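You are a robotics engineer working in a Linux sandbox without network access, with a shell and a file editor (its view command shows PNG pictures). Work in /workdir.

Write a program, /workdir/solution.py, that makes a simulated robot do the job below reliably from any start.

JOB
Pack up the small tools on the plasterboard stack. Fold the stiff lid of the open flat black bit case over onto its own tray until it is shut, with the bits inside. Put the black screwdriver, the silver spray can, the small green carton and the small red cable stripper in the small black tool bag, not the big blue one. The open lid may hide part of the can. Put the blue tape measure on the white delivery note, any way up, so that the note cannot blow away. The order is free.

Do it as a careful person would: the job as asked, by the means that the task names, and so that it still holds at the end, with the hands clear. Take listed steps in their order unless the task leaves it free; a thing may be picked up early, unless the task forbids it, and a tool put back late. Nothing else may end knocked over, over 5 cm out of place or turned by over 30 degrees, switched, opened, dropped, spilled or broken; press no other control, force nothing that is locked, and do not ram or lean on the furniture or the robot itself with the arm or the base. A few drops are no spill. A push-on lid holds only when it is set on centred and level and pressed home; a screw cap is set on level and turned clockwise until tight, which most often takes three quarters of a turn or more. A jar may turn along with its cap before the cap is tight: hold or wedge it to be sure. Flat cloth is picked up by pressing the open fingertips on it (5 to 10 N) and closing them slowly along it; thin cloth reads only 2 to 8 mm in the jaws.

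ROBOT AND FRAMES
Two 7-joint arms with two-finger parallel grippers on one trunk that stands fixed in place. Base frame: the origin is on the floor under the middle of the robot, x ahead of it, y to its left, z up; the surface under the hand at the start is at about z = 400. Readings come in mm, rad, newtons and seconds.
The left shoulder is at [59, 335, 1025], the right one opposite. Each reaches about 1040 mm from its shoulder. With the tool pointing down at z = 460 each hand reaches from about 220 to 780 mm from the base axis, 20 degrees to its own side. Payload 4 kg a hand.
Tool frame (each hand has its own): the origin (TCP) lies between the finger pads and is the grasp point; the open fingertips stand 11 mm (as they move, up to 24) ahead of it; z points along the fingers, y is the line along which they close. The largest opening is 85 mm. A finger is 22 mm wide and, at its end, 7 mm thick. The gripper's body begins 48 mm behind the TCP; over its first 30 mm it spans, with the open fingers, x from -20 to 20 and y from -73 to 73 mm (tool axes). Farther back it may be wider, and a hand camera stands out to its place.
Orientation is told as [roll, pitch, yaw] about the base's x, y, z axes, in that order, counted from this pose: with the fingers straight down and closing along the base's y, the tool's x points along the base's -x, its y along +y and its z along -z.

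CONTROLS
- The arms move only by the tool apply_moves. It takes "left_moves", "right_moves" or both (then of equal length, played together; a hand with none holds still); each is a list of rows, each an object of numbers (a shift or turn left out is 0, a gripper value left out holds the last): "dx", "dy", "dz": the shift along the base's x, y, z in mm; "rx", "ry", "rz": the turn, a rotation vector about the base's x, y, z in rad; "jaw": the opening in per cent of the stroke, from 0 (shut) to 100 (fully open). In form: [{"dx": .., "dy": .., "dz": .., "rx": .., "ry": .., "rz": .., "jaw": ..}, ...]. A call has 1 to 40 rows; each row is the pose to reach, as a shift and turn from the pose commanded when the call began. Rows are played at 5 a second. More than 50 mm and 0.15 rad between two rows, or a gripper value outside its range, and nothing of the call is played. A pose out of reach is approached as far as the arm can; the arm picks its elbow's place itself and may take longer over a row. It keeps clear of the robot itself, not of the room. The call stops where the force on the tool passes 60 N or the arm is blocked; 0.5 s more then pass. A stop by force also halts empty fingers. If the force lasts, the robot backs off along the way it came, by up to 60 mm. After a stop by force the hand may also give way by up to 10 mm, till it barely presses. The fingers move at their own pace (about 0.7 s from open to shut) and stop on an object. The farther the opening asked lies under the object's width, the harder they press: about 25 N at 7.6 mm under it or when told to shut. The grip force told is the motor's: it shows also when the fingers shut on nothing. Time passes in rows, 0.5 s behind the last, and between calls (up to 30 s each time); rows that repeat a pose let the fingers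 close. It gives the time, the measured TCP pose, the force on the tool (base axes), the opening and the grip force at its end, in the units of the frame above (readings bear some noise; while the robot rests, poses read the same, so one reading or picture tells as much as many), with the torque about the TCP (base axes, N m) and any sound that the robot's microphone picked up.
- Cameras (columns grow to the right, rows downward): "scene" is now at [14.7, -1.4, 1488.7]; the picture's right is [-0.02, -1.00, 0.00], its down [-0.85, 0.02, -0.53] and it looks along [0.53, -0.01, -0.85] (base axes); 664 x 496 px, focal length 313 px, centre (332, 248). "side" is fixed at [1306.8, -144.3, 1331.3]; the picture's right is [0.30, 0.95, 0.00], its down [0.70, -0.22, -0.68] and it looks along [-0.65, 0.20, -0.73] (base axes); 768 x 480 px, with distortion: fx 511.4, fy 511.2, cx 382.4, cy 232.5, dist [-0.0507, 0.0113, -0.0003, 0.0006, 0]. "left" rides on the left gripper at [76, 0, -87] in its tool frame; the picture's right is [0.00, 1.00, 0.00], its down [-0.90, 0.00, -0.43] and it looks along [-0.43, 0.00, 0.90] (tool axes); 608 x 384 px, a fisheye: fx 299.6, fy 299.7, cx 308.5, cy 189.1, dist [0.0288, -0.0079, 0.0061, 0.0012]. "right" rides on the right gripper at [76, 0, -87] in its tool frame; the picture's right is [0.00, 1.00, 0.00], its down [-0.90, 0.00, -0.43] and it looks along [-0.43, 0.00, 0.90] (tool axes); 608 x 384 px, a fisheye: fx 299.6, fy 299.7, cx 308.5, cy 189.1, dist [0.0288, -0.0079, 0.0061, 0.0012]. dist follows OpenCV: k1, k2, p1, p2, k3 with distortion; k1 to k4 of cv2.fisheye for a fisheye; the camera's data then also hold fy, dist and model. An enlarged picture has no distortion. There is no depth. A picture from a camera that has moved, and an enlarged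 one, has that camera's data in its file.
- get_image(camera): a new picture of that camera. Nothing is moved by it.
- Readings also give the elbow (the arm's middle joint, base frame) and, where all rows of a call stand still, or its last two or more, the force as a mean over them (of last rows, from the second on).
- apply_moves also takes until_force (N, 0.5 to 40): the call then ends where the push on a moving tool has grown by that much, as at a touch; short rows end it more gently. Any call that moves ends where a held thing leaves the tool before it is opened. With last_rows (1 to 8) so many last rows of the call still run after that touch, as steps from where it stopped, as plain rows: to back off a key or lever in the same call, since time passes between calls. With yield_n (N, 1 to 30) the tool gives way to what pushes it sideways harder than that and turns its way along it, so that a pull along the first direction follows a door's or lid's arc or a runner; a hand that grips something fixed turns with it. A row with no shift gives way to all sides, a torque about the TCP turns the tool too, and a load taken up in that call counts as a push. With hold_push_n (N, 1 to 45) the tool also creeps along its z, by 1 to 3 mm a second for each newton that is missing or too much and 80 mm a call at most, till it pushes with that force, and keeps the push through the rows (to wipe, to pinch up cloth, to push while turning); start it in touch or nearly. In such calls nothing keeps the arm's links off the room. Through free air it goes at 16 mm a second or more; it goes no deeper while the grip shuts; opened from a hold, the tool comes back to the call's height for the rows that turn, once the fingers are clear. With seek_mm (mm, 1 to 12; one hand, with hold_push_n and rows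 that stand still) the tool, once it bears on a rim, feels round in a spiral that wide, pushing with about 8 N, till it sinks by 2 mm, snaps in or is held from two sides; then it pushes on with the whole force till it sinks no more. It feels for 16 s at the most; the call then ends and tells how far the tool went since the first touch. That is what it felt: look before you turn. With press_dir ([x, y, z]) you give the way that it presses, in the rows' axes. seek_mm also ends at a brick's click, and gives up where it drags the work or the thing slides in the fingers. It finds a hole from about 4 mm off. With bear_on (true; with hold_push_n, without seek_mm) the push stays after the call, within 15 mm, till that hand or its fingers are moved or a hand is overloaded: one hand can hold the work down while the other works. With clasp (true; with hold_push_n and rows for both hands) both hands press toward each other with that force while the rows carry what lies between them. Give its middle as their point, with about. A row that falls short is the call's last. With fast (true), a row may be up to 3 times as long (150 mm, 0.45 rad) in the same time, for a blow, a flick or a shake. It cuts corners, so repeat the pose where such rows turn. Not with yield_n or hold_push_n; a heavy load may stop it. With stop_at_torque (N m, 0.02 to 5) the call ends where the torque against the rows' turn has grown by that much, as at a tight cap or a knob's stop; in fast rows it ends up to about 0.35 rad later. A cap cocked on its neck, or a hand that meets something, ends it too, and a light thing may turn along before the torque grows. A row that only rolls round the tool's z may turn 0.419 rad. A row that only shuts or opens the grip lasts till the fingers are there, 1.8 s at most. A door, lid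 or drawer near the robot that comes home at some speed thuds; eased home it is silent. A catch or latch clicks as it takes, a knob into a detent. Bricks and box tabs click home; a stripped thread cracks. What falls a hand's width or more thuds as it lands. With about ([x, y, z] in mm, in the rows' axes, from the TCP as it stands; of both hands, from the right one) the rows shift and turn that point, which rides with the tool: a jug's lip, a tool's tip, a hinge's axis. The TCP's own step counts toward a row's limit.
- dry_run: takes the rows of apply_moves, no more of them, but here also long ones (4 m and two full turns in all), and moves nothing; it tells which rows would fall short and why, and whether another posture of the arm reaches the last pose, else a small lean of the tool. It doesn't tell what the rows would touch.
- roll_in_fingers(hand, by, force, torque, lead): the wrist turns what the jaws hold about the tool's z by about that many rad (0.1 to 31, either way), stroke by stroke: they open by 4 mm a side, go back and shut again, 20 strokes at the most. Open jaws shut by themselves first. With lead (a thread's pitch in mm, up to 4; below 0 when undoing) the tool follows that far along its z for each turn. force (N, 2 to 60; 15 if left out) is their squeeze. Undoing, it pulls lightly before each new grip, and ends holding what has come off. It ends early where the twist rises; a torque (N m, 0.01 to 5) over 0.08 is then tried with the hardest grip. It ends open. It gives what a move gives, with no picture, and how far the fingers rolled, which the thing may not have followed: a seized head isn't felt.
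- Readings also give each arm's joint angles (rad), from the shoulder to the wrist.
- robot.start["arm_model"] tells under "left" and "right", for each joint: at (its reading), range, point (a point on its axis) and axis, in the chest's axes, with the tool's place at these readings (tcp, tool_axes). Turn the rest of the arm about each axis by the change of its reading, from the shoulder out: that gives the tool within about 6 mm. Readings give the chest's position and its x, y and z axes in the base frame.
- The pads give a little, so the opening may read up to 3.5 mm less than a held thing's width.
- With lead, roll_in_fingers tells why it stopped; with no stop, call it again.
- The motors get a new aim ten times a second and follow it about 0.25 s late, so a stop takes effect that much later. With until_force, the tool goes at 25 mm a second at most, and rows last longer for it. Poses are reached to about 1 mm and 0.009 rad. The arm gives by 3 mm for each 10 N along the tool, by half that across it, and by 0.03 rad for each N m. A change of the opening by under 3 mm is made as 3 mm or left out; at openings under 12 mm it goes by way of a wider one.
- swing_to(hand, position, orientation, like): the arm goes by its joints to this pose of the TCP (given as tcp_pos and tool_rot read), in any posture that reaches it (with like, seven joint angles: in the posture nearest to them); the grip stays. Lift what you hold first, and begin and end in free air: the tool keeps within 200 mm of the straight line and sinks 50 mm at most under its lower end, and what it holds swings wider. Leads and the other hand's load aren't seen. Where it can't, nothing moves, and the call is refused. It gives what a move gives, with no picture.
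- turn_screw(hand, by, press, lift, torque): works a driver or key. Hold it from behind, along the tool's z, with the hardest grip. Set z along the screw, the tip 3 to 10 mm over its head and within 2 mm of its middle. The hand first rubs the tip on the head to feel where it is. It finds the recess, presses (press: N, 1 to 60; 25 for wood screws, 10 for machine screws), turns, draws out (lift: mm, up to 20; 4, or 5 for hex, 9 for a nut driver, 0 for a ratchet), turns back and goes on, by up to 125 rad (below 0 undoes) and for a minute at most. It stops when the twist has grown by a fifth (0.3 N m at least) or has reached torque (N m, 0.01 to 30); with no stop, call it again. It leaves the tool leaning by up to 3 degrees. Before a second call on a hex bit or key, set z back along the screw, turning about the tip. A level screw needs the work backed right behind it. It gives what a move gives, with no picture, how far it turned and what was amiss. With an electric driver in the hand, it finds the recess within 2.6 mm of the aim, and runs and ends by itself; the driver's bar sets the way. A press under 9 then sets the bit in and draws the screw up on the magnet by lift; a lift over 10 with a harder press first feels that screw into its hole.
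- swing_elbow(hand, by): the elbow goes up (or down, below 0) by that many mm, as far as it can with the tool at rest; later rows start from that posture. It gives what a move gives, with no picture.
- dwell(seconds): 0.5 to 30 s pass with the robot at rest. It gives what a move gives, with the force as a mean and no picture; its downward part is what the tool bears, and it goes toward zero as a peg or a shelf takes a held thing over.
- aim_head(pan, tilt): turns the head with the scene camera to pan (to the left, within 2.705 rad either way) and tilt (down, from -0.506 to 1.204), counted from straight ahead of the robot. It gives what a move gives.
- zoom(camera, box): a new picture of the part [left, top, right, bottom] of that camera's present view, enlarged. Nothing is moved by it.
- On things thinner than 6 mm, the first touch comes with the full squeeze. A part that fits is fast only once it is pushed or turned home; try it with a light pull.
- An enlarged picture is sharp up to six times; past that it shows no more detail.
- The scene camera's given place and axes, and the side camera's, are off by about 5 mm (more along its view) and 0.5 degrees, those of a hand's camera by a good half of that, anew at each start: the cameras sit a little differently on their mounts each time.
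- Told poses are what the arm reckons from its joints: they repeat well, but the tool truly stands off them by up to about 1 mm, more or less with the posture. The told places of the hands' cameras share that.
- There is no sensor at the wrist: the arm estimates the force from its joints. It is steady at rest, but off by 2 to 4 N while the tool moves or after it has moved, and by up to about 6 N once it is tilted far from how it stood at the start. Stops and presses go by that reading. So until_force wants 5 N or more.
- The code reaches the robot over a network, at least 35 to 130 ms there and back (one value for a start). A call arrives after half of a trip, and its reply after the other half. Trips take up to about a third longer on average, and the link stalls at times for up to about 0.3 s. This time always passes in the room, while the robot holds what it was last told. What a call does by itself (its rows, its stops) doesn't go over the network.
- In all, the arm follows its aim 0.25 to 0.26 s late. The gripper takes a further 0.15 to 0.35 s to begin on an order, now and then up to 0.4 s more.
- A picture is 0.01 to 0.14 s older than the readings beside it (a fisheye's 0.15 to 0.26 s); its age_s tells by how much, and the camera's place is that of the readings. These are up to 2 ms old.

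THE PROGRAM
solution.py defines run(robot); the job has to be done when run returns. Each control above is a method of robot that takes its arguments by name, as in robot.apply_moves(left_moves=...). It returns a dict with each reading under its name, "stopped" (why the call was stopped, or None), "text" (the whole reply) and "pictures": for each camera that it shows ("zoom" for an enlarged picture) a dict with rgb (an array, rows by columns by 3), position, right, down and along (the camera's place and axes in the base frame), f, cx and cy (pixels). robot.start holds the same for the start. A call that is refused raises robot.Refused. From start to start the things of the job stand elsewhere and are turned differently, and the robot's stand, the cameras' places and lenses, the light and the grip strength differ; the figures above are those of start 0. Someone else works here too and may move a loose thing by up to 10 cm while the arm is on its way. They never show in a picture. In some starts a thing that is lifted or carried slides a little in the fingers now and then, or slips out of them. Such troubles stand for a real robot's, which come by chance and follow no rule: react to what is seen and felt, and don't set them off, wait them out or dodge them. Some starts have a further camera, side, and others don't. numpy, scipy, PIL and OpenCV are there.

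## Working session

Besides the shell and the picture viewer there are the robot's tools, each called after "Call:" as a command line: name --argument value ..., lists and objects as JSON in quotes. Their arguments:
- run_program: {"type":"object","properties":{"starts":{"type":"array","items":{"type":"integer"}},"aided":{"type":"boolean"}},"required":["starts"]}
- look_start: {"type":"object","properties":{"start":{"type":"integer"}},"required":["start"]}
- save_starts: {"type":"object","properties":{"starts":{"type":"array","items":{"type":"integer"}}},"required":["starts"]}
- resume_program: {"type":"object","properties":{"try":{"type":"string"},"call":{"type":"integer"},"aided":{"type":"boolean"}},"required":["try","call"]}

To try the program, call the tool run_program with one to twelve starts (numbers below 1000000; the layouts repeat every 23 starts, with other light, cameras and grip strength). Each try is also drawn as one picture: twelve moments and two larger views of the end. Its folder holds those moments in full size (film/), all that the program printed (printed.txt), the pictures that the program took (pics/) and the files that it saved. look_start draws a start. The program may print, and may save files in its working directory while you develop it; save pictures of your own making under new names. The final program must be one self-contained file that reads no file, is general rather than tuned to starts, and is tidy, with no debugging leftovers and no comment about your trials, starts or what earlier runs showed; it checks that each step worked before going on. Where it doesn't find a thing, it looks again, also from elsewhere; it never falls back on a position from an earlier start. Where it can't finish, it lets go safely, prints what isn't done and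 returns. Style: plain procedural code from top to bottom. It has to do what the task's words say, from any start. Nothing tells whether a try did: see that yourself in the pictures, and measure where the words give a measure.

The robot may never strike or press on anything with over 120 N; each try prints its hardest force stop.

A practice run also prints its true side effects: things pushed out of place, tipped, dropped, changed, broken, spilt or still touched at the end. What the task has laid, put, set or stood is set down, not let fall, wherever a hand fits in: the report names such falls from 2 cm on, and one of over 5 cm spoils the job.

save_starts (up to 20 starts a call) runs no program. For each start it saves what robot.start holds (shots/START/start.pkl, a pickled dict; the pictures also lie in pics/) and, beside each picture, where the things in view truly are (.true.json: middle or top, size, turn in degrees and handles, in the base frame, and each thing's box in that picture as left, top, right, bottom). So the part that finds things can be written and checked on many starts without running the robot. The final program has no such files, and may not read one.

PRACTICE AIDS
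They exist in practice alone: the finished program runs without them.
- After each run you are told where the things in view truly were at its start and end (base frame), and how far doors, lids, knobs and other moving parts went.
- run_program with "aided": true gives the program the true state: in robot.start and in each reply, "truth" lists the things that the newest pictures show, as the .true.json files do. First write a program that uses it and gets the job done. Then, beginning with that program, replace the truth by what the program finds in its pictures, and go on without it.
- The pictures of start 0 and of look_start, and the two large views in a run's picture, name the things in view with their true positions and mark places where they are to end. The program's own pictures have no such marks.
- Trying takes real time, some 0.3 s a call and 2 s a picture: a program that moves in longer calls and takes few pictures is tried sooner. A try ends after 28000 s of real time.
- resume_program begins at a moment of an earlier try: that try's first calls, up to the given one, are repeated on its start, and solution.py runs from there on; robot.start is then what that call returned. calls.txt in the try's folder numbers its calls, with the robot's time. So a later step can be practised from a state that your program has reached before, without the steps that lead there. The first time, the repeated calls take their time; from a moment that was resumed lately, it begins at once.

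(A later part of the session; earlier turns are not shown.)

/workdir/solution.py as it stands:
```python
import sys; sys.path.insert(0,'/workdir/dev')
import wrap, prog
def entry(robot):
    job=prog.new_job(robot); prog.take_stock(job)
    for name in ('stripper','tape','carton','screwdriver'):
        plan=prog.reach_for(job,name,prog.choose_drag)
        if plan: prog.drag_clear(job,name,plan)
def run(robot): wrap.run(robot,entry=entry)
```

```bash
cd /workdir/dev; cat p2_vision.py
```

```text
# ---------------------------------------------------------------- seeing

def project(view, points):
    offset = points - view["position"]
    x, y, z = offset @ view["right"], offset @ view["down"], offset @ view["along"]
    if view.get("model") == "fisheye":
        radius = np.hypot(x, y) + 1e-6
        angle = np.arctan2(radius, z)
        scale = angle * np.polyval([*view["dist"][::-1], 1], angle ** 2) / radius
    else:
        scale = 1 / np.maximum(z, 1)
    return np.stack([view["cx"] + view["f"] * x * scale, view["cy"] + view["f"] * y * scale], -1).astype(np.float32)


def robot_balls(job):
    """Both arms and hands as they stand, with their loads."""
    balls = []
    for hand in HANDS:
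        pose, own = pose_now(job, hand), hand_balls(opening_now(job, hand))
        if job["load"] and job["load"]["hand"] == hand:
            own = np.vstack([own, job["load"]["balls"]])
        balls.append(np.c_[balls_at(pose, own), own[:, 3]])
        shoulder, elbow = job["shoulder"][hand], job["read"][hand + "_elbow"]
        joints = [shoulder - 280 * UP, shoulder, elbow, pose[:3] - WRIST * axes_of(pose)[:, 2]]
        balls += [np.c_[np.linspace(a, b, 10), np.full(10, 66)] for a, b in zip(joints, joints[1:])]
    return np.vstack(balls + [np.linspace([0, 0, 0, 170], [0, 0, 1000, 130], 10)])


def sample(image, pixels):
    """An image's values at any array of pixel places; zero outside it."""
    flat = pixels.reshape(-1, 2)
    padded = np.resize(flat, (len(flat) // 1000 + 1, 1000, 2))
    values = cv2.remap(image, padded, None, cv2.INTER_LINEAR).reshape(-1, *image.shape[2:])
    return values[:len(flat)].reshape(pixels.shape[:-1] + image.shape[2:])


def ramp(values, low, high):
    return np.clip((values - low) / (high - low), 0, 1)


def unhidden(picture, balls):
    """One where a picture shows the room, zero where it shows the robot or nothing."""
    mask = np.zeros(picture["rgb"].shape[:2], np.float32)
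    reach = 335 if picture.get("model") == "fisheye" else 9000
    cv2.circle(mask, (int(picture["cx"]), int(picture["cy"])), reach, 1, -1)
    ring = np.array([np.cos(a) * picture["right"] + np.sin(a) * picture["down"] for a in np.arange(10) * np.pi / 5])
    for *middle, radius in balls:
        if (middle - picture["position"]) @ picture["along"] > radius + 12:
            shell = middle + (radius + 2.5) * np.vstack([ring, picture["along"], -picture["along"]])
            cv2.fillConvexPoly(mask, cv2.convexHull(project(picture, shell).astype(np.int32)), 0)
    if picture.get("model") == "fisheye":
        mask[-22:] = 0
        mask[200:] = np.minimum.accumulate(mask[200:])
    return cv2.morphologyEx(mask, cv2.MORPH_OPEN, np.ones((25, 31)))


def gradients(image):
    """The squares and the product of an image's slopes across and down, smoothed a little."""
    dx, dy = (cv2.Sobel(image, -1, *order) / 8 for order in ((1, 0), (0, 1)))
    return [cv2.GaussianBlur(product.mean(-1), (0, 0), 0.7) for product in (dx * dx, dy * dy, dx * dy)]


def cue_maps(off, warmth):
    """From a picture's log colours against the board: its sharp edges, and how much each pixel looks like each thing."""
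    red, green, blue = np.moveaxis(off, -1, 0)
    light, slope = off.mean(-1), np.sqrt(sum(gradients(off)[:2]))
    xx, yy, xy = gradients(off - cv2.GaussianBlur(off, (0, 0), 3))
    scale = cv2.dilate(xx + yy, np.ones((5, 5))) + 0.012 ** 2
    grey, dark, bluish = ramp(np.ptp(off, axis=-1), 0.16, 0.08), ramp(-light, 0.22, 0.5), ramp(blue - red, 0.1, 0.25)
    plain = grey * ramp(np.abs(light + 0.08), 0.36, 0.22) * ramp(slope, 0.035, 0.015)
    black = dark * (1 - bluish)
    cues = {"carton": ramp(green - np.maximum(red, blue), 0.05, 0.2),
            "stripper": ramp(red - np.maximum(green, blue), 0.15, 0.35),
            "tape": np.maximum(dark, bluish), "screwdriver": black, "case": black, "bag": black,
            "big bag": np.maximum(dark, bluish) * ramp(blue - red, -0.02, 0.08),
            "spool": ramp(warmth, 0.05, 0.12) * ramp(light, -0.2, 0),
            "note": ramp(light + 2 * (blue - green), 0.1, 0.25) * ramp(light, 0.7, 0.5) * grey,
            "can": grey * ramp(light, 0.25, 0.75)}
    return {"cues": cues, "plain": plain, "blue": bluish, "warmth": warmth,
            "edges": np.dstack([(xx - yy) / scale, 2 * xy / scale])}


def prepare(picture, balls, centre):
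    """Adds maps to a picture: what each pixel looks like against the board round it, and its edges."""
    view, seen = dict(picture), unhidden(picture, balls)
    tone = np.log(cv2.GaussianBlur(np.float32(picture["rgb"]), (0, 0), 1) + 8)
    spread = np.arange(-330, 331, 15)
    pixels = project(view, centre + np.stack(np.meshgrid(spread, spread, 0), -1).reshape(-1, 3))
    tones = sample(tone, pixels)[sample(seen, pixels) > 0.99]
    if len(tones) < 20:
        tones = tone[::8, ::8].reshape(-1, 3)
    tones = tones[np.argsort(tones.sum(1))]
    board = np.median(tones[len(tones) * 4 // 10:len(tones) * 9 // 10], axis=0)
    small = tone[::4, ::4] - board
    usable = seen[::4, ::4] * ramp(np.ptp(small, axis=-1), 0.11, 0.05)
    shade = np.zeros_like(small)
    for width in (12, 8, 6, 6):
        off = small - shade
        weight = (usable * ramp(np.abs(off.mean(-1) + 0.06), 0.27, 0.17) * ramp(np.ptp(off, axis=-1), 0.1, 0.05))[..., None]
        total = cv2.GaussianBlur(weight, (0, 0), width)[..., None] + 0.002
        shade = (cv2.GaussianBlur(weight * small, (0, 0), width) + 0.002 * shade) / total
    off = tone - board - cv2.resize(shade, tone.shape[1::-1])
    return dict(view, seen=seen, **cue_maps(off, (tone - board) @ np.float32([1.03, 0.03, -0.97])))


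def look(job, hand):
    picture = job["robot"].get_image(camera=hand)["pictures"][hand]
    return prepare(picture, robot_balls(job), job["centre"])


def outline(view, corners, count):
    """Points, evenly spread, round the outline of a convex part as a camera sees it."""
    corners = np.minimum(corners, [np.inf, np.inf, view["position"][2] - 25])
    offset = corners - view["position"]
    loop = cv2.convexHull(np.float32(offset[:, :2] / offset[:, 2:] * 1000), returnPoints=False)[:, 0]
    loop = corners[np.r_[loop, loop[0]]]
    along = np.r_[0, np.cumsum(np.linalg.norm(np.diff(loop, axis=0), axis=1))]
    return np.stack([np.interp(np.arange(count) * along[-1] / count, along, axis) for axis in loop.T], -1)


def silhouette(view, things):
    """Where things are in a picture, with a margin that is wider for the soft bags."""
    mask = np.zeros(view["seen"].shape, np.uint8)
    for thing in things:
        for part in shape_of(thing):
            pixels = project(view, outline(view, placed(part, thing["spot"]), 60))
            loop = [np.rint(np.clip(pixels, -3000, 3000)).astype(np.int32)]
            cv2.fillPoly(mask, loop, 1)
            cv2.polylines(mask, loop, True, 1, 14 if thing["name"] in BULK else 7)
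    return mask


def outline_marks(view, thing):
    """Points on a thing's whole outline, in its own frame, and the outward direction at each in the picture."""
    loops = [outline(view, placed(part, thing["spot"]), int(np.ptp(part, axis=0).sum() ** 0.5 * 3)) for part in shape_of(thing)]
    pixels = [project(view, loop) for loop in loops]
    points, normals = [], []
    for loop, own in zip(loops, pixels):
        normal = (np.roll(own, 1, 0) - np.roll(own, -1, 0))[:, ::-1] * np.float32([1, -1])
        normal /= np.linalg.norm(normal, axis=1, keepdims=True) + 1e-6
        free = [all(cv2.pointPolygonTest(other, tuple(map(float, pixel)), False) < 0 for other in pixels if other is not own)
                for pixel in own + 2 * normal]
        points.append(loop[free])
        normals.append(normal[free])
    return turned(np.vstack(points) - placed([0, 0, 0], thing["spot"]), -thing["spot"][2]), np.vstack(normals)


def doubled(directions):
    """Directions as the edge map holds them: with their angle doubled, so that their sign is lost."""
    x, y = (directions / (np.linalg.norm(directions, axis=-1, keepdims=True) + 1e-6)).T
    return np.c_[x * x - y * y, 2 * x * y]


def sheen(view, thing, spots, areas, edges):
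    """The marks of the bare metal can: highlights and lengthwise streaks on its back, and a step up from its neck."""
    back = rod(26, *((x, 26) for x in range(-50, 51, 10)))
    step = np.array([[55, y, 35] for y in range(-8, 9, 4)])
    total = 0
    for marks, weights in ((back[back[:, 2] > 30], [0.15, 0, -0.3]), (step, [0, 0, 0.1]), (step + [8, 0, 0], [0, -0.1, 0])):
        along = np.subtract(*(project(view, placed(marks + [x, 0, 0], thing["spot"])) for x in (-2, 2)))
        pixels = project(view, placed(marks, spots[:, None]))
        bright, plain, seen, _ = np.moveaxis(sample(areas, pixels), -1, 0)
        crosswise = (sample(edges, pixels) * doubled(along)).sum(-1)
        total += (seen * (np.stack([bright, plain, crosswise], -1) @ weights)).mean(1)
    return total


def blue_button(view, thing, spots, areas):
    """The mark of the tape measure: whichever way it rests, its top is blue toward one end."""
    top = np.array([[x, 0, size_of(thing)[2] - 4] for x in (-23, 23)])
    _, _, seen, blue = np.moveaxis(sample(areas, project(view, placed(top, spots[:, None]))), -1, 0)
    return 0.15 * ((seen * blue).max(1) - 0.6 * seen.mean(1))


def match(views, thing, spots, step):
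    """How well the pictures show a thing's outline at each of some spots near its own, from 0 to 1."""
    total, weight = 0, 0.5 * len(views) ** 0.5
    for view in views:
        middle = placed([0, 0, 0], thing["spot"])
        if not (np.abs(project(view, middle) - [view["cx"], view["cy"]]) < [400, 290]).all():
            continue
        per_mm = view["f"] / np.linalg.norm(middle - view["position"])
        blur = max(1, round(step * per_mm / 2))
        if blur not in view["blurred"]:
            view["blurred"][blur] = [cv2.GaussianBlur(layers, (0, 0), max(blur - 0.7, 0.3)) for layers in view["layers"]]
        areas, edges = view["blurred"][blur]
        points, normals = outline_marks(view, thing)
        pixels = project(view, placed(points, spots[:, None]))
        inside, outside = (sample(areas, pixels + side * (blur + 2.5) * normals) for side in (-1, 1))
        edge = (sample(edges, pixels) * doubled(normals)).sum(-1) * blur ** 0.5
        seen = np.minimum(inside[..., 2], outside[..., 2])
        total += (seen * (edge * (0.3 + 0.7 * outside[..., 1]) - outside[..., 0])).mean(1) / 2
        total += sheen(view, thing, spots, areas, edges) if thing["name"] == "can" else (seen * inside[..., 0]).mean(1) / 2
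        total += blue_button(view, thing, spots, areas) if thing["name"] == "tape" else 0
        weight += seen.mean(1)
    return total / weight * (1 + 0.5 / len(views) ** 0.5) + np.zeros(len(spots))


def settle(views, thing, step, along, across, turns):
    """Moves a thing to the best spot of a grid round it; the grid's extent is given in steps."""
    x, y, turn = (axis.ravel() for axis in np.mgrid[-along:along + 1, -across:across + 1, -turns:turns + 1])
    spots = thing["spot"] + step * (turned(np.c_[x, y, 0 * x], thing["spot"][2]) + np.outer(turn, UP) * 2 / size_of(thing)[0])
    scores = match(views, thing, spots, step)
    return dict(thing, spot=spots[scores.argmax()], score=scores.max())


def seeds(job, views, name, middle, reach, count):
    """Places on the table where the pictures show the most of a thing's colour, with little of it round about."""
    size = np.ptp(SHAPES[name][0][0], axis=0)
    spread = np.arange(-reach, reach + 1, 5)
    cells = np.stack(np.meshgrid(spread, spread, 0), -1)[:, :, 0] + [*middle[:2], TABLE + SHAPES[name][0][0][:, 2].mean()]
    layers = np.array([sample(view["layers"][0], project(view, cells)) for view in views])
    cue = (layers[..., 0] * layers[..., 2]).sum(0) / (layers[..., 2].sum(0) + 0.5)
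    width = np.sqrt(size[0] * size[1]) / 15
    strength = cv2.GaussianBlur(cue, (0, 0), width) - cv2.GaussianBlur(cue, (0, 0), 2 * width)
    strength[(on_map(job["off board"], cells) > 20 + size[1] / 2) | (np.linalg.norm(cells - middle, axis=-1) > reach)] = 0
    found = []
    while len(found) < count and strength.max() > 0.015 + 0.2 * (found[0][0] if found else 0):
        found.append((strength.max(), cells.reshape(-1, 3)[strength.argmax()]))
        strength[np.linalg.norm(cells - found[-1][1], axis=-1) < 10 * width] = 0
    return [cell for _, cell in found]


def layered(job, name, view):
    """A picture's maps for one thing, with the other known things blanked out."""
    others = [thing for other, thing in job["things"].items() if other not in (name, "note")]
    paper = silhouette(view, [thing for other, thing in job["things"].items() if other == "note" != name])
    cue = view["cues"][name] * (1 - paper if name == "can" else 1)
    areas = np.dstack([cue, np.maximum(view["plain"], paper * view["cues"]["note"]),
                       view["seen"] * (1 - silhouette(view, others)), view["blue"]])
    return dict(view, layers=[areas, view["edges"]], blurred={})


def apart(thing, other):
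    """How far two fits of one thing differ."""
    probe = np.array([[-30, 0, 0], [30, 0, 0]])
    gaps = np.linalg.norm(placed(probe, thing["spot"]) - placed(probe, other["spot"]), axis=1)
    return gaps.max() + 10 * (thing["rest"] != other["rest"])


def merit(job, thing, near):
    """A fit's score, with a little for staying put and for lying the usual way up; below zero where it cannot be."""
    value = thing["score"] - (on_map(job["off board"], thing["spot"]) > 8 + size_of(thing)[1] / 2)
    value -= 0.03 * sum(other["name"] == thing["name"] and apart(thing, other) < 30 for other in job["unconfirmed"])
    if near:
        value += 0.08 / (1 + (apart(thing, near) / 20) ** 2) - (apart(thing, near) > 220)
    if thing["name"] != "case":
        return value - 0.06 * (thing["rest"] > 0)
    return value - (near is not None and np.cos(thing["spot"][2] - near["spot"][2]) < 0)


def find(job, name, views, near=None):
    """Fits a thing's shapes to pictures, anywhere on the table or near where it was. Gives the thing, or None."""
    views = [layered(job, name, view) for view in views]
    middle, reach, count = (placed([0, 0, 0], near["spot"]), 190, 3) if near else (job["centre"], 750, 5)
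    step, along, across, turns = SEARCH[name]
    rests = range(len(SHAPES[name]))
    tries = [settle(views, dict(near, rest=rest), step, 3, 3, 2) for rest in rests if near]
    for cell, rest, yaw in itertools.product(seeds(job, views, name, middle, reach, count), rests, turns):
        spot = cell * [1, 1, 0] - turned(SHAPES[name][rest][0].mean(0) * [1, 1, 0], yaw) + yaw * UP
        tries.append(settle(views, {"name": name, "rest": rest, "spot": spot}, step, along, across, 0))
    for keep, fineness in ((16, 1), (12, 0.5), (7, 0.25), (4, 0.12)):
        kept = []
        for thing in sorted(tries, key=lambda thing: -merit(job, thing, near)):
            if len(kept) < keep and all(apart(thing, other) > min(step * fineness, 9) for other in kept):
                kept.append(thing)
        fine = max(step * fineness, 1)
        kept += [settle(views, dict(thing, spot=thing["spot"] + turn * UP), fine, int(size_of(thing)[0] / 2 / fine), 1, 0)
                 for thing in kept[:1] for turn in (0, np.pi)]
        tries = [settle(views, thing, fine, 2, 2, 2) for thing in kept]
    best = max(tries, key=lambda thing: merit(job, thing, near), default=None)
    return best if best and merit(job, best, near) > LEAST_MATCH[name] else None


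def on_map(layer, points):
    return sample(layer, np.float32((points[..., :2] - MAP_CELLS[0, 0, :2]) / 5))


def map_board(job):
    """From a survey: how far each place is from the nearest clutter or edge, and how far it lies off the grey board."""
    layers = [np.dstack([view["plain"], view["warmth"], np.ones_like(view["seen"])]) * view["seen"][..., None]
              for view in job["views"]]
    plain, warmth, seen = np.moveaxis(sum(sample(layer, project(view, MAP_CELLS))
                                          for layer, view in zip(layers, job["views"])), -1, 0)
    bare = np.uint8(plain > 0.7 * seen + 0.2)
    labels = cv2.connectedComponents(cv2.erode(bare, np.ones((5, 5))))[1]
    areas = np.bincount(labels.ravel()) * (np.bincount(labels.ravel(), (warmth - 0.035 * seen).ravel()) < 0)
    areas[0] = 0
    board = np.zeros_like(bare)
    cv2.fillConvexPoly(board, cv2.convexHull(cv2.findNonZero(np.uint8(areas[labels] >= 0.04 * areas.max()))), 1)
    job["room"] = 5 * cv2.distanceTransform(bare * cv2.dilate(board, np.ones((5, 5))), cv2.DIST_L2, 5)
    job["off board"] = 5 * cv2.distanceTransform(1 - board, cv2.DIST_L2, 5)
```

```bash
cd /workdir/dev; cat p3_plan.py
```

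```text
# ---------------------------------------------------------------- looking about

def survey(job, height=860.0):
    """Pictures of the work area from both hands."""
    ahead = np.arctan2(job["centre"][1], job["centre"][0])
    job["views"] = []
    for hand, side in (("right", -1), ("left", 1)):
        if job["things"]:
            make_room_for(job, hand)
        for out, aside, pitch in ((460, 190, 0.12), (620, 130, 0.35), (790, 240, 0.35)):
            pose = np.r_[placed([out, aside * side, height - TABLE], [0, 0, ahead]), ahead, pitch, 0]
            play(job, hand, empty_route(job, hand, pose), opening=85)
            job["views"].append(look(job, hand))
        park(job, hand)
    map_board(job)


def take_stock(job):
    """A new survey, and from it the places of all things that are not in the bag yet."""
    survey(job)
    for name in SEARCH:
        if name not in job["done"] & set(TO_PACK):
            before = job["things"].pop(name, None)
            thing = before and find(job, name, job["views"], before) or find(job, name, job["views"])
            job["things"].update({name: thing} if thing else {})


def locate(job, name):
    """Makes sure that a thing's place is known: it is looked for in the last survey, then in new ones from other heights."""
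    for height in (None, 860.0, 790.0):
        if name not in job["things"] and height:
            survey(job, height)
        if name not in job["things"] and job["views"]:
            thing = find(job, name, job["views"])
            job["things"].update({name: thing} if thing else {})
    return name in job["things"]


def look_again(job, hand, name):
    """Renews the place of a known thing with a hand's camera, or drops it if it is not seen. Gives how far it was off."""
    before = job["things"].pop(name)
    thing = find(job, name, [look(job, hand)], before)
    if thing is None:
        return np.inf
    job["things"][name] = thing
    return apart(thing, before)


def check_on(job, hand, name):
    set_jaws(job, hand, 85)
    look_again(job, hand, name)


def forget(job, name):
    job["things"].pop(name, None)
    job["views"] = []


# ---------------------------------------------------------------- planning holds and places

def holds_for(thing):
    """Tool poses in the thing's own frame, and how little each is liked."""
    name, (_, width, height) = thing["name"], size_of(thing)
    level = {"can": 26, "screwdriver": 15.5, "stripper": 20, "tape": max(height - 22, height / 2)}.get(name, height - 11)
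    tip = tip_length(width)
    holds, dislike = [], []
    for heading, (rank, along), pitch in itertools.product((0, np.pi), enumerate(HOLD_PLACES[name]), PITCHES):
        fingers = axes_of([0, 0, 0, heading, pitch, 0])[:, 2]
        back = max(tip - 13, tip + (3 + 11 * abs(np.sin(pitch)) - level) / np.cos(pitch))
        holds.append(np.r_[[along, 0, level] - back * fingers, heading, pitch, 0])
        dislike.append(0.25 * rank + pitch ** 2)
    return np.array(holds), np.array(dislike)


def leaning(thing, holds, lean):
    """The holds with the hand leant to one side, and raised if need be to clear the table."""
    leant, balls = holds + [0, 0, 0, 0, 0, lean], hand_balls(open_for(thing))
    leant[:, 2] += np.maximum(2 + balls[:, 3] - balls_at(leant, balls)[..., 2], 0).max(1)
    return leant


def open_for(thing):
    return min(85, size_of(thing)[1] + 28)


def hold_poses(holds, spots):
    spots = np.asarray(spots, float)[..., None, :]
    place = placed(holds[..., :3], spots)
    return np.concatenate([place, holds[..., 3:] + spots[..., 2:] * [1, 0, 0]], -1)


def load_balls(thing, hold):
    balls = shape_balls(thing)
    return np.c_[(balls[:, :3] - hold[:3]) @ axes_of(hold), balls[:, 3]]


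def crowding(gap):
    return np.where(gap < -2, np.inf, np.maximum(22 - gap, 0) ** 2 / 100)


def cheapest(plans):
    return sorted((plan for plan in plans if plan["cost"] < np.inf), key=lambda plan: plan["cost"])[:24]


def hold_costs(job, hand, thing, holds, spots):
    """The cost of each hold (last axis) with the thing at each spot."""
    poses = hold_poses(holds, spots)
    cost = strain(job, hand, poses)
    possible = np.isfinite(cost)
    if possible.any():
        balls = hand_balls(open_for(thing))
        gap = clearance(balls_at(poses[possible], balls), balls[:, 3], prisms(job, thing["name"]))
        cost[possible] += crowding(gap)
    return cost


def bag_places(job, hand, thing, hold, count=1):
    """The best poses, as (cost, pose), in which a held thing would lie on the bag's floor."""
    bag = job["things"]["bag"]["spot"]
    if np.linalg.norm(bag[:2] - job["shoulder"][hand][:2]) > 900:
        return []
    load = load_balls(thing, hold)
    balls = np.vstack([load, hand_balls(size_of(thing)[1]), hand_balls(size_of(thing)[1] + 12)])
    turns = np.array([[0, 0, 0, end + skew, hold[4], roll] for end in (0, np.pi)
                      for skew in np.radians([-24, -12, 0, 12, 24]) for roll in np.radians(np.arange(-24, 25, 4))])
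    turns[:, 2] = BAG_FLOOR - (balls_at(turns, load)[..., 2] - load[:, 3]).min(1)
    points = balls_at(turns, balls)
    over = np.maximum(points[..., 2] + 12 - BAG_RIM, 0)
    reach = np.where(over < balls[:, 3], np.sqrt(np.maximum(balls[:, 3] ** 2 - over ** 2, 0)), -np.inf)[..., None]
    low, high = (points[..., :2] - reach).min(1), (points[..., :2] + reach).max(1)
    grid = np.array(list(itertools.product(range(-90, 91, 10), range(-45, 46, 5))), float)
    gaps = BAG_ROOM - np.maximum(high[:, None] + grid, -low[:, None] - grid)
    which, where = np.nonzero(gaps.min(-1) > 3)
    if not len(which):
        return []
    local = turns[which] + np.c_[grid[where], np.zeros((len(where), 4))]
    poses = np.c_[placed(local[:, :3] - TABLE * UP, bag), local[:, 3:] + [bag[2], 0, 0]]
    footprint = local[:, None, :2] + points[which, :len(load), :2]
    cost = strain(job, hand, poses + [0, 0, 12, 0, 0, 0])
    cost += (np.maximum([16, 11] - gaps[which, where], 0) ** 2).sum(-1) / 25
    cost += 3 * local[:, 5] ** 2 + np.sin(local[:, 3]) ** 2 + (pile_height(job, footprint).max(1) / 30) ** 2
    cost += 1 - np.minimum(np.abs(footprint.mean(1)) / [60, 30], 1).mean(-1)
    if thing["name"] in BAG_ENDS:
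        beyond = footprint[..., 0].mean(1) * np.sign(unit(bag[2])[:2] @ (bag[:2] - job["shoulder"][hand][:2]))
        cost += 14 * np.maximum(1 - beyond / BAG_ENDS[thing["name"]], 0) ** 2
    best = []
    while len(best) < count and cost.min() < (best[0][0] + 14 if best else np.inf):
        i = cost.argmin()
        best.append((cost[i], unwound(job, hand, poses[i])))
        cost[np.linalg.norm((local[:, :2] - local[i, :2]) / [40, 22], axis=1) < 1] = np.inf
        cost[np.abs(local[:, 3] - local[i, 3]) > 1] = np.inf
    return best


def pile_height(job, points):
    """How high above the bag's floor the packed things may lie at points in the bag's frame."""
    cells = np.stack(np.meshgrid(np.arange(-140, 141, 5), np.arange(-90, 91, 5), indexing="ij"), -1)
    distance = np.linalg.norm(cells[..., None, :] - job["packed"][:, :2], axis=-1)
    heights = (job["packed"][:, 2] * np.clip((45 - distance) / 25, 0, 1)).max(-1, initial=0)
    index = np.rint((points + [140, 90]) / 5).astype(int)
    return heights[index[..., 0], index[..., 1]]


def note_spots(job):
    note = job["things"]["note"]["spot"]
    return np.array([[*note[:2], note[2] + turn] for turn in np.arange(12) * np.pi / 6])


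def goal_costs(job, hand, thing, holds):
    """What it costs to bring the thing to its goal with each hold."""
    if thing["name"] == "tape":
        return hold_costs(job, hand, thing, holds, note_spots(job)).min(0)
    return np.array([(bag_places(job, hand, thing, hold) or [[np.inf]])[0][0] for hold in holds])


def spot_costs(job, thing, spots):
    """How poor spots are for a thing to lie at: close to what stands on the board, or not on bare board."""
    balls = shape_balls(thing)
    points = placed(balls[:, :3], spots[:, None])
    obstacles = list(prisms(job, thing["name"]))
    if "note" in job["things"]:
        obstacles.append(np.r_[job["things"]["note"]["spot"], 50, 28, 0, TABLE + 50])
    gap, room = clearance(points, balls[:, 3], obstacles), on_map(job["room"], points)
    return (np.maximum(60 - gap, 0) / 30 + np.maximum(20 - gap, 0) / 2 + 10 * (room < 3).mean(1)
            + 5 * np.maximum(1 - room.min(1) / 25, 0) ** 2 + on_map(job["off board"], points).max(1))


def free_spots(job, thing):
    """The best spots, with their costs, within reach of both arms where a thing can be laid down for a while."""
    cells = MAP_CELLS[::4, ::4][job["room"][::4, ::4] > 12]
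    far = np.max([np.linalg.norm((cells - job["shoulder"][hand])[:, :2], axis=1) for hand in HANDS], axis=0)
    spots = np.array([[x, y, yaw] for x, y, _ in cells[(far < 900) & (cells[:, 0] > 250)]
                      for yaw in HALF_TURN]).reshape(-1, 3)
    cost = spot_costs(job, thing, spots)
    best = np.argsort(cost)[:400]
    return np.vstack([spots[best], spots[best] + np.pi * UP]), np.tile(cost[best], 2)


def plans_for(job, thing):
    """Ways to take a thing, the best first: straight to its goal, or to a spot from where the goal can be reached."""
    holds, dislike = holds_for(thing)
    finish = {hand: goal_costs(job, hand, thing, holds) for hand in HANDS}
    takes = []
    for hand, lean in itertools.product(HANDS, LEANS):
        leant = leaning(thing, holds, lean)
        grasps = unwound(job, hand, hold_poses(leant, thing["spot"]))
        costs = hold_costs(job, hand, thing, leant, thing["spot"]) + dislike + effort(job, hand, grasps)
        costs += abs(lean) * (6 if thing["name"] in ("can", "screwdriver") else 14)
        takes += [(i, costs[i], {"hand": hand, "hold": holds[i], "grasp": grasps[i]}) for i in np.flatnonzero(costs < np.inf)]
    plans = [dict(take, cost=cost + finish[take["hand"]][i], relay=None) for i, cost, take in takes]
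    if takes and min(plan["cost"] for plan in plans) > 6:
        spots, rough = free_spots(job, thing)
        there = {hand: hold_costs(job, hand, thing, holds, spots) for hand in HANDS}
        onward = 4 + rough + np.minimum(*((there[hand] + dislike + finish[hand]).min(1) for hand in HANDS))
        for i, cost, take in takes:
            costs = cost + there[take["hand"]][:, i] + onward
            plans.append(dict(take, cost=costs.min(initial=np.inf), relay=spots[np.argsort(costs)[:6]]))
    return cheapest(plans)


def way_out(job, thing, hold, grasp):
    """Poses that lift a thing off the table, first drawing it out from under anything that overhangs it."""
    balls = load_balls(thing, hold)
    options = []
    for slide, sign in itertools.product((0, 20, 40, 60, 80), (-1, 1)):
        end = shifted(grasp, sign * slide * unit(grasp[3]) + 7 * UP)
        gap = clearance(balls_at(end, balls), balls[:, 3], prisms(job, thing["name"]))
        options.append((slide / 8 - min(gap, 2) * 3, end))
    end = min(options, key=lambda option: option[0])[1]
    return [shifted(grasp, 7 * UP), end, shifted(end, 20 * UP)]


def goal_poses(job, thing, plan):
    """Poses, the best first, in which the planned hold sets the thing down."""
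    hand, hold = plan["hand"], plan["hold"]
    if plan["relay"] is None and thing["name"] != "tape":
        return [pose for _, pose in bag_places(job, hand, thing, hold, 4)]
    spots = note_spots(job) if plan["relay"] is None else plan["relay"]
    poses = unwound(job, hand, hold_poses(hold[None], spots)[:, 0])
    cost = hold_costs(job, hand, thing, hold[None], spots)[:, 0]
    if plan["relay"] is None:
        cost += 0.2 * np.abs(wrap(spots[:, 2] - thing["spot"][2]))
    else:
        cost += np.arange(len(spots))
    return [poses[i] for i in np.argsort(cost)[:4] if np.isfinite(cost[i])]


def carrying_balls(thing, hold):
    return np.vstack([load_balls(thing, hold), hand_balls(size_of(thing)[1])])


def choose_plan(job, thing):
    """The best plan that has not failed yet and that the arm can follow, from where it stands to the release."""
    for plan in plans_for(job, thing):
        hand, hold, grasp = plan["hand"], plan["hold"], plan["grasp"]
        if any((np.abs(grasp - missed) < [4, 4, 4, 0.1, 0.1, 0.1]).all() for missed in job["missed"]):
            continue
        make_room_for(job, hand)
        approach = empty_route(job, hand, shifted(grasp, 100 * UP))
        out = way_out(job, thing, hold, grasp)
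        taking = np.vstack([approach, line_through([approach[-1], grasp, *out])])
        if not in_reach(job, hand, taking):
            continue
        for goal in goal_poses(job, thing, plan)[:2]:
            carry = route(job, hand, out[-1], goal, carrying_balls(thing, hold), 25)
            if in_reach(job, hand, np.vstack([taking, carry, line_through([carry[-1], shifted(goal, 10 * UP)])])):
                close = np.r_[grasp[:2], TABLE + size_of(thing)[2] + 30, grasp[3:]]
                return dict(plan, approach=approach, close=close, opening=open_for(thing))
    return None


def lid_points(case, angles, radius, off):
    """Points that ride with the lid, so far from its hinge and so far off its inner side."""
    return placed(np.c_[radius * np.cos(angles) - off * np.sin(angles) - HINGE_BACK, 0 * angles,
                        radius * np.sin(angles) + off * np.cos(angles) + HINGE_HEIGHT], case["spot"])


def lid_folds(case):
    """Paths on which the jaws hold the lid's edge and turn with it. They bear on the hinge, so that the tray stays put."""
    for end, side, pitch in itertools.product((42, 54), (-1, 1), np.radians([-30, -15, 0, 15, 30])):
        angles = np.radians(np.linspace(LID_ANGLES[case["rest"]], end, 16))
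        radii = LID_LENGTH - 8 - np.minimum(np.arange(16), 2)
        turns = np.c_[np.full((16, 2), [case["spot"][2] + side * np.pi / 2, pitch]), side * (np.pi / 2 - angles)]
        yield np.c_[lid_points(case, angles, radii, LID_THICKNESS / 2), turns], end / 6 - 7 + 3 * pitch ** 2, 55


def fingertip_paths(tips, headings):
    """Paths, with the hand leant every way, on which shut fingertips pass through some points."""
    leans = np.radians([-30, -15, 0, 15, 30])
    for heading, pitch, roll in itertools.product(headings, leans, leans):
        pose = np.r_[0, 0, 0, heading, pitch, roll]
        yield pose + np.c_[tips - 14 * axes_of(pose)[:, 2], 0 * tips], 6 * (pitch ** 2 + roll ** 2), 0


def choose_path(job, name, ways):
    """Of some (path, cost, opening) ways to work on a thing, the best that has room and that an arm can follow."""
    plans, obstacles = [], prisms(job, name)
    for hand, (path, cost, opening) in itertools.product(HANDS, ways):
        path, balls = path + unwound(job, hand, path[0]) - path[0], hand_balls(opening)
        cost += strain(job, hand, path).max() + effort(job, hand, path[0])
        if cost < np.inf:
            cost += crowding(clearance(balls_at(path, balls), balls[:, 3], obstacles).min())
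        close = shifted(path[0], -55 * axes_of(path[0])[:, 2] if opening else 30 * UP)
        plans.append({"cost": cost, "hand": hand, "path": path, "close": close, "opening": opening})
    for plan in cheapest(plans):
        make_room_for(job, plan["hand"])
        approach = empty_route(job, plan["hand"], shifted(plan["close"], 70 * UP))
        if in_reach(job, plan["hand"], np.vstack([approach, plan["close"], plan["path"]])):
            return dict(plan, approach=approach)
    return None


def choose_fold(job, case):
    return choose_path(job, "case", lid_folds(case))


def choose_push(job, case):
    angles = np.radians(np.arange(max(LID_ANGLES[case["rest"]], 42) + 16, 5, -4))
    tips = lid_points(case, angles, 96, LID_THICKNESS + 11)
    return choose_path(job, "case", fingertip_paths(tips, case["spot"][2] + np.array([0, np.pi])))


def choose_drag(job, thing):
    """A path that draws a thing, by its top, to where it can be taken."""
    shifts = np.array([length * unit(angle) for length in (50, 80) for angle in np.arange(16) * np.pi / 8])
    spots, holds = thing["spot"] + shifts, holds_for(thing)[0]
    cost = np.minimum(*(hold_costs(job, hand, thing, holds, spots).min(1).clip(0, 30) for hand in HANDS))
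    cost += spot_costs(job, thing, spots) + spot_costs(job, thing, spots - shifts / 2).clip(0, 20)
    top = placed([HOLD_PLACES[thing["name"]][0], 0, size_of(thing)[2] + 14], thing["spot"])
    tips = np.linspace(top, top + shifts[cost.argmin()], 10)
    return choose_path(job, thing["name"], fingertip_paths(tips, np.arange(8) * np.pi / 4))


def choose_plan_or_drag(job, thing):
    return choose_plan(job, thing) or choose_drag(job, thing)


def reach_for(job, name, planner):
    """Brings a hand to just short of a thing, looking at it from high up and from close by. Gives the plan, or None."""
    off, looked_closely = np.inf, False
    for attempt in range(8):
        thing = job["things"][name]
        plan = planner(job, thing)
        if plan is None:
            if len(job["parked"]) == 2:
                return None
            park_both(job)
            continue
        hand, hover = plan["hand"], plan["approach"][-1]
        away = hover - pose_now(job, hand)
        there = np.linalg.norm(away[:3]) < 40 and np.linalg.norm(away[3:]) < 0.45
        if not there and not play(job, hand, plan["approach"], opening=85):
            off = np.inf
        going_in = off < 25 and (there or attempt > 1)
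        if going_in:
            set_jaws(job, hand, plan["opening"])
            move(job, hand, hover, plan["close"])
            steady = looked_closely and off < 8 or look_again(job, hand, name) < 8
            job["things"][name] = thing
            if steady:
                job["views"], job["heard"] = [], ""
                return plan
            move(job, hand, hover)
        if opening_now(job, hand) < 80:
            set_jaws(job, hand, 85)
        off, looked_closely = look_again(job, hand, name), going_in
        if name not in job["things"]:
            job["unconfirmed"].append(thing)
            break
    forget(job, name)
    return None
```

```bash
cd /workdir/dev; cat p4_task.py; cat wrap.py; cat lg.sh summ.sh; cp prog.py ../solution.py
```

```text
# ---------------------------------------------------------------- the lid

def fold_lid(job):
    """Takes the lid by its edge, turns it past half way and lets it go. Tells whether a hand came to it."""
    plan = reach_for(job, "case", choose_fold)
    if plan is None:
        return False
    hand, path = plan["hand"], plan["path"]
    if move(job, hand, path[0], step=5, until_force=8):
        set_jaws(job, hand, 0)
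        if opening_now(job, hand) > 1.5:
            play(job, hand, path[1:], until_force=30)
        set_jaws(job, hand, 34)
    now = pose_now(job, hand)
    clear = shifted(now, -55 * axes_of(now)[:, 2])
    move(job, hand, clear, np.r_[clear[:2], max(clear[2], TABLE + 220), path[0, 3:]], step=25)
    check_on(job, hand, "case")
    return True


def press_lid(job):
    """Pushes the lid down and presses it, harder if need be. Tells whether its catch was heard."""
    plan = reach_for(job, "case", choose_push)
    if plan is None:
        return False
    hand, path = plan["hand"], plan["path"]
    if move(job, hand, path[0], step=5, until_force=8) and play(job, hand, path[1:], until_force=30):
        for force in (20, 30, 40):
            if "click" not in job["heard"]:
                move(job, hand, shifted(path[-1], -34 * UP), step=2.5, until_force=force)
    move(job, hand, np.r_[pose_now(job, hand)[:2], TABLE + 200, path[-1, 3:]])
    check_on(job, hand, "case")
    return "click" in job["heard"]


def shut_case(job):
    """Folds the lid over and presses it home; it counts as shut once it has clicked and is seen to lie down."""
    for _ in range(6):
        if not locate(job, "case"):
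            return False
        angle = LID_ANGLES[job["things"]["case"]["rest"]]
        if job["clicked"] and angle <= 20:
            return True
        if angle < 60 or not fold_lid(job):
            job["clicked"] = "case" in job["things"] and press_lid(job)
    return False


# ---------------------------------------------------------------- taking and setting down

def holding(job):
    """Whether the jaws are still kept apart by the load."""
    load = job["load"]
    return opening_now(job, load["hand"]) > size_of(load["thing"])[1] - SQUEEZE + 1.5 and "left the" not in job["heard"]


def drag_clear(job, name, plan):
    """Draws a thing out of a corner where the jaws have no room, with the fingertips pressed on its top."""
    hand, path = plan["hand"], plan["path"]
    if not move(job, hand, shifted(path[0], -12 * UP), step=3, until_force=6):
        play(job, hand, path[1:] + pose_now(job, hand) - path[0], hold_push_n=7, press_dir=[0, 0, -1])
    move(job, hand, shifted(pose_now(job, hand), 25 * UP), shifted(path[-1], 170 * UP))
    check_on(job, hand, name)


def take(job, name):
    """Picks a thing up and keeps the plan for it as the job's load. Tells whether it is in the hand."""
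    plan = reach_for(job, name, choose_plan)
    if plan is None and name in job["things"]:
        plan = reach_for(job, name, choose_plan_or_drag)
    if plan is None:
        forget(job, name)
        return False
    if "path" in plan:
        drag_clear(job, name, plan)
        return False
    hand, grasp, thing = plan["hand"], plan["grasp"], job["things"][name]
    width = size_of(thing)[1]
    move(job, hand, grasp, step=5, until_force=8)
    if np.linalg.norm(pose_now(job, hand)[:3] - grasp[:3]) < 7:
        set_jaws(job, hand, width - SQUEEZE)
        if -7 < opening_now(job, hand) - width < 14 and job["read"][hand + "_gripper_force"] > 5:
            job["load"] = dict(plan, thing=job["things"].pop(name), balls=load_balls(thing, plan["hold"]))
            if move(job, hand, *way_out(job, thing, plan["hold"], grasp), step=12) and holding(job):
                return True
            job["things"][name] = thing
            if holding(job):
                move(job, hand, grasp, step=5, until_force=8)
            let_go(job)
            return False
    job["missed"].append(grasp)
    set_jaws(job, hand, open_for(thing))
    move(job, hand, shifted(grasp, 100 * UP))
    return False


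def let_go(job):
    """Opens the hand a little and draws it straight up, clear of what is round it."""
    load, job["load"] = job["load"], None
    hand = load["hand"]
    set_jaws(job, hand, max(opening_now(job, hand), size_of(load["thing"])[1] - 2) + 14)
    now = pose_now(job, hand)
    rise = rise_needed(now, hand_balls(85), prisms(job), 25)
    move(job, hand, shifted(now, 30 * UP), shifted(now, max(rise, 100) * UP), step=30)
    set_jaws(job, hand, 85)


def carry_over(job, goal):
    """Carries the load, low over the table, to above the first of its goal poses that the arm reaches."""
    load = job["load"]
    hand = load["hand"]
    for pose in goal:
        way = route(job, hand, pose_now(job, hand), pose, carrying_balls(load["thing"], load["hold"]), 25)
        if in_reach(job, hand, np.vstack([way, line_through([way[-1], pose])])):
            return pose if play(job, hand, way) and holding(job) else None
    return None


def touch_down(job, pose):
    """Feels its way over a pose and down. Gives how far above the pose the load came to bear; infinite if it did not."""
    hand = job["load"]["hand"]
    now = pose_now(job, hand)
    if not move(job, hand, np.r_[pose[:2], now[2], pose[3:]], shifted(pose, min(now[2] - pose[2], 65) * UP),
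                step=5, until_force=8):
        now = pose_now(job, hand)
        return now[2] - pose[2] if np.linalg.norm(now[:2] - pose[:2]) < 6 else np.inf
    if move(job, hand, shifted(pose, -14 * UP), step=3, until_force=6) or not holding(job):
        return np.inf
    return pose_now(job, hand)[2] - pose[2]


def put_on_table(job):
    """Sets the load on the note or on its relay spot, and sees where it has come to rest."""
    load = job["load"]
    hand, thing = load["hand"], load["thing"]
    pose = carry_over(job, goal_poses(job, thing, load))
    if pose is None:
        return False
    move(job, hand, shifted(pose, min(pose_now(job, hand)[2] - pose[2], 45) * UP), step=30)
    if touch_down(job, pose) > 45 or not holding(job):
        return False
    hold = load["hold"]
    yaw = pose[3] - hold[3]
    job["things"][thing["name"]] = dict(thing, spot=np.r_[(pose[:3] - turned(hold[:3], yaw))[:2], yaw])
    let_go(job)
    look_again(job, hand, thing["name"])
    return True


def put_in_bag(job):
    """Sets the load down in the bag, on the lowest of the places that it feels."""
    load = job["load"]
    hand, thing = load["hand"], load["thing"]
    if carry_over(job, goal_poses(job, thing, load)) is None:
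        return False
    places, felt = goal_poses(job, thing, load), []
    for pose in places:
        over = np.r_[pose[:2], pose_now(job, hand)[2], pose[3:]]
        reachable = in_reach(job, hand, line_through([pose_now(job, hand), over, shifted(pose, 15 * UP)]))
        felt.append(touch_down(job, pose) if reachable else np.inf)
        if not holding(job):
            return False
        if felt[-1] < (40 if thing["name"] in BAG_ENDS else 22) or len(felt) == len(places) and felt[-1] < min(felt) + 5:
            break
        if reachable:
            move(job, hand, shifted(pose_now(job, hand), 35 * UP))
    else:
        felt.append(touch_down(job, places[np.argmin(felt)]) if places else np.inf)
    if felt[-1] > 72 or not holding(job):
        return False
    bag = job["things"]["bag"]["spot"]
    tops = turned(balls_at(pose_now(job, hand), load["balls"]) - [*bag[:2], BAG_FLOOR], -bag[2])
    job["packed"] = np.vstack([job["packed"], tops + load["balls"][:, 3:] * UP])
    let_go(job)
    return True


def put_down_here(job):
    """The last resort: lowers the load straight down till it bears on something, and lets it go."""
    hand = job["load"]["hand"]
    if holding(job):
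        now = pose_now(job, hand)
        move(job, hand, np.r_[now[:2], TABLE + job["load"]["hold"][2] - 10, now[3:]], step=4, until_force=6)
    let_go(job)


def over_bag(job, hand):
    bag = job["things"]["bag"]["spot"]
    return (np.abs(turned(pose_now(job, hand)[:3] - bag * [1, 1, 0], -bag[2])[:2]) < BAG_ROOM - 15).all()


def give_up_load(job):
    """After a failed delivery: lays the load back on the table if it is still held, and frees the hand."""
    load = job["load"]
    hand, thing = load["hand"], load["thing"]
    if holding(job):
        spots, rough = free_spots(job, thing)
        cost = rough + hold_costs(job, hand, thing, load["hold"][None], spots)[:, 0]
        load["relay"] = np.vstack([spots[np.argsort(cost)[:6]], thing["spot"]])
        if put_on_table(job):
            return
    put_down_here(job)
    forget(job, thing["name"])


def on_note(job):
    tape, note = job["things"].get("tape"), job["things"].get("note")
    if tape is None or note is None:
        return False
    offset = turned(np.r_[tape["spot"][:2] - note["spot"][:2], 0], -note["spot"][2])
    return abs(offset[0]) < 40 and abs(offset[1]) < 22


def deliver(job, name):
    """Brings one thing to its goal, by way of the table where one hand cannot reach both."""
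    goal = "note" if name == "tape" else "bag"
    for _ in range(8):
        if not (locate(job, goal) and locate(job, name)):
            return False
        if name == "tape" and on_note(job):
            return True
        if not take(job, name):
            continue
        hand = job["load"]["hand"]
        if job["load"]["relay"] is None and goal == "bag":
            if put_in_bag(job):
                return True
            if over_bag(job, hand) and not holding(job):
                print("The", name, "slipped from the fingers into the bag.")
                let_go(job)
                return True
        elif put_on_table(job) and name == "tape":
            look_again(job, hand, "note")
        if job["load"]:
            give_up_load(job)
            forget(job, goal)
    return name == "tape" and on_note(job)


# ---------------------------------------------------------------- the job

def see_to(job, name):
    """Does one part of the job, or only checks it if it is done. After an error it puts down what it holds."""
    if name in job["done"] and name in TO_PACK:
        return
    job["done"].discard(name)
    try:
        if shut_case(job) if name == "case" else deliver(job, name):
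            job["done"].add(name)
    except Exception as error:
        print("Interrupted at the", name + ":", error)
        if job["load"]:
            put_down_here(job)
        forget(job, name)


def new_job(robot):
    """What the program knows: the last readings, what it has seen, what it holds and what it has done."""
    start = robot.start
    return {"robot": robot, "read": dict(start), "heard": "", "parked": set(), "load": None,
            "views": [], "things": {}, "unconfirmed": [], "missed": [],
            "clicked": False, "packed": np.zeros((0, 3)), "done": set(),
            "shoulder": {hand: np.add(start["chest position"], start["arm_model"][hand]["point"][1]) for hand in HANDS},
            "centre": np.add(start["left_tcp_pos"], start["right_tcp_pos"]) * [0.5, 0.5, 0] + TABLE * UP}


def run(robot):
    job = new_job(robot)
    try:
        for names in (("case", "tape", "stripper", "screwdriver"), ("can", "carton"), TASKS):
            take_stock(job)
            for obstacle in ("big bag", "spool"):
                locate(job, obstacle)
            for name in names:
                see_to(job, name)
        park_both(job)
    except Exception as error:
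        print("Stopped early:", error)
    for name, complaint in TASKS.items():
        if name not in job["done"]:
            print("Not done:", complaint)
"dev hooks round prog: log, picture records, optional truth-backed find"
import sys, pickle, time, functools, traceback, numpy as np
sys.path.insert(0,'/workdir/dev')
import prog, truthy
np.set_printoptions(suppress=True,precision=2,linewidth=200)
def run(robot,use_truth=False,entry=None):
    logf=open('log.txt','w'); log=functools.partial(print,file=logf,flush=True)
    S=dict(truth=None,depth=0,t=0,n=0); shots=[]; finds=[]
    class Spy:
        start=robot.start; Refused=robot.Refused
        def __getattr__(s,k):
            def f(**kw):
                S['n']+=1
                try: r=getattr(robot,k)(**kw)
                except robot.Refused as e: log('   '*S['depth'],'REFUSED',k,e); raise
                S['t']=r.get('time_s',S['t'])
                if r['pictures']: S['truth']=r.get('truth')
                if k=='dry_run':
                    if 'short' in r['text']: log('   '*S['depth'],'dry:',r['text'][:170])
                elif k in('apply_moves','swing_to'):
                    h=kw.get('hand') or ('left' if 'left_moves' in kw else 'right')
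                    extra=[l[:110] for l in r['text'].split('\n') if not l.startswith(('left_','right_','chest','head','time_s','left joints','right joints'))]
                    log('   '*S['depth'],f"#{S['n']} {r['time_s']:.0f}s {k[:5]} {h} n={len(kw.get(h+'_moves',[]))}",np.round(r[h+'_tcp_pos']).tolist(),'w',r[h+'_gripper_width'],r[h+'_gripper_force'],'F',r[h+'_wrist_force'],'J',np.round(r[h+'_joint angles'],1).tolist(),*extra)
                return r
            return f
    prep=prog.prepare
    def prepare(picture,balls,centre):
        v=prep(picture,balls,centre); v['id']=len(shots); v['truth']=S['truth']
        shots.append(dict(picture=picture,balls=balls,centre=centre,truth=S['truth'],t=S['t'])); return v
    prog.prepare=prepare
    find=prog.find
    def find2(job,name,views,near=None):
        T={}
        for v in views: T.update(truthy.convert(v['truth']))
        if 'bag' in T and 'fix' not in S: S['fix']=truthy.fixtures(T['bag']['spot'])
        T.update(S.get('fix',{})); t=T.get(name)
        if t and name not in('bag','big bag','case','note','spool') and t['raw'].get('foot_top_z',[400])[0]>412: t=None
        t0=time.process_time()
        if use_truth:
            r=t and {k:t[k] for k in('name','rest','spot')}
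            if r and near and name in('bag','note','carton','tape','stripper') and abs(prog.wrap(r['spot'][2]-near['spot'][2]))>np.pi/2: r['spot'][2]+=np.pi
        else: r=find(job,name,views,near)
        finds.append(dict(name=name,views=[v['id'] for v in views],near=near,found=r,truth=t,things=dict(job['things'])))
        log('   '*S['depth'],'find',name,[v['id'] for v in views],r and (r['spot'],r['rest'],round(r.get('score',0),2)),'true',t and (t['spot'],t['rest']),f'{time.process_time()-t0:.1f}s')
        return r
    prog.find=find2
    def trace(n,show=lambda r:r):
        f=getattr(prog,n,None)
        if f is None: return
        def g(job,*a,**k):
            log('   '*S['depth'],'>',n,*[x for x in a if isinstance(x,str)]); S['depth']+=1; t0=time.process_time()
            r=f(job,*a,**k); S['depth']-=1; log('   '*S['depth'],'<',n,show(r),f'cpu {time.process_time()-t0:.1f}'); return r
        setattr(prog,n,g)
    for n in 'take_stock put_down_here survey drag_clear fold_lid press_lid shut_case deliver take put_on_table put_in_bag give_up_load touch_down'.split(): trace(n)
    trace('choose_plan',lambda p:p and (p['hand'],round(float(p['cost']),1),p['hold'][:5],p['grasp'][5].round(2),None if p['relay'] is None else p['relay'][0]))
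    trace('choose_path',lambda p:p and (p['hand'],round(float(p['cost']),1),p['path'][0],p['path'][-1]))
    trace('carry_over')
    try: (entry or prog.run)(Spy())
    except Exception: log(traceback.format_exc()); raise
    finally: pickle.dump(dict(shots=shots,finds=finds),open('rec.pkl','wb'))
grep -v '^ *#' $1/log.txt | grep -v -e '> choose_p' -e '> carry_over' -e '> touch_down' -e '< survey' | sed 's/array//g; s/np.float64//g; s/[][(),]//g; s/  */ /g; s/(1 is at the shoulder)//' | cut -c1-140
for r in "$@"; do echo -n "$(basename $r)"; awk '/> deliver/{printf " | %s:",substr($3,1,4)} /< touch_down/{printf " %.0f",$3} /give_up_load None/{printf " GIVEUP"} /< take False/{printf " TAKEFAIL"} /> survey/{printf " S"} /< shut_case/{printf " case:%s",$3}' $r/log.txt; echo; done
```

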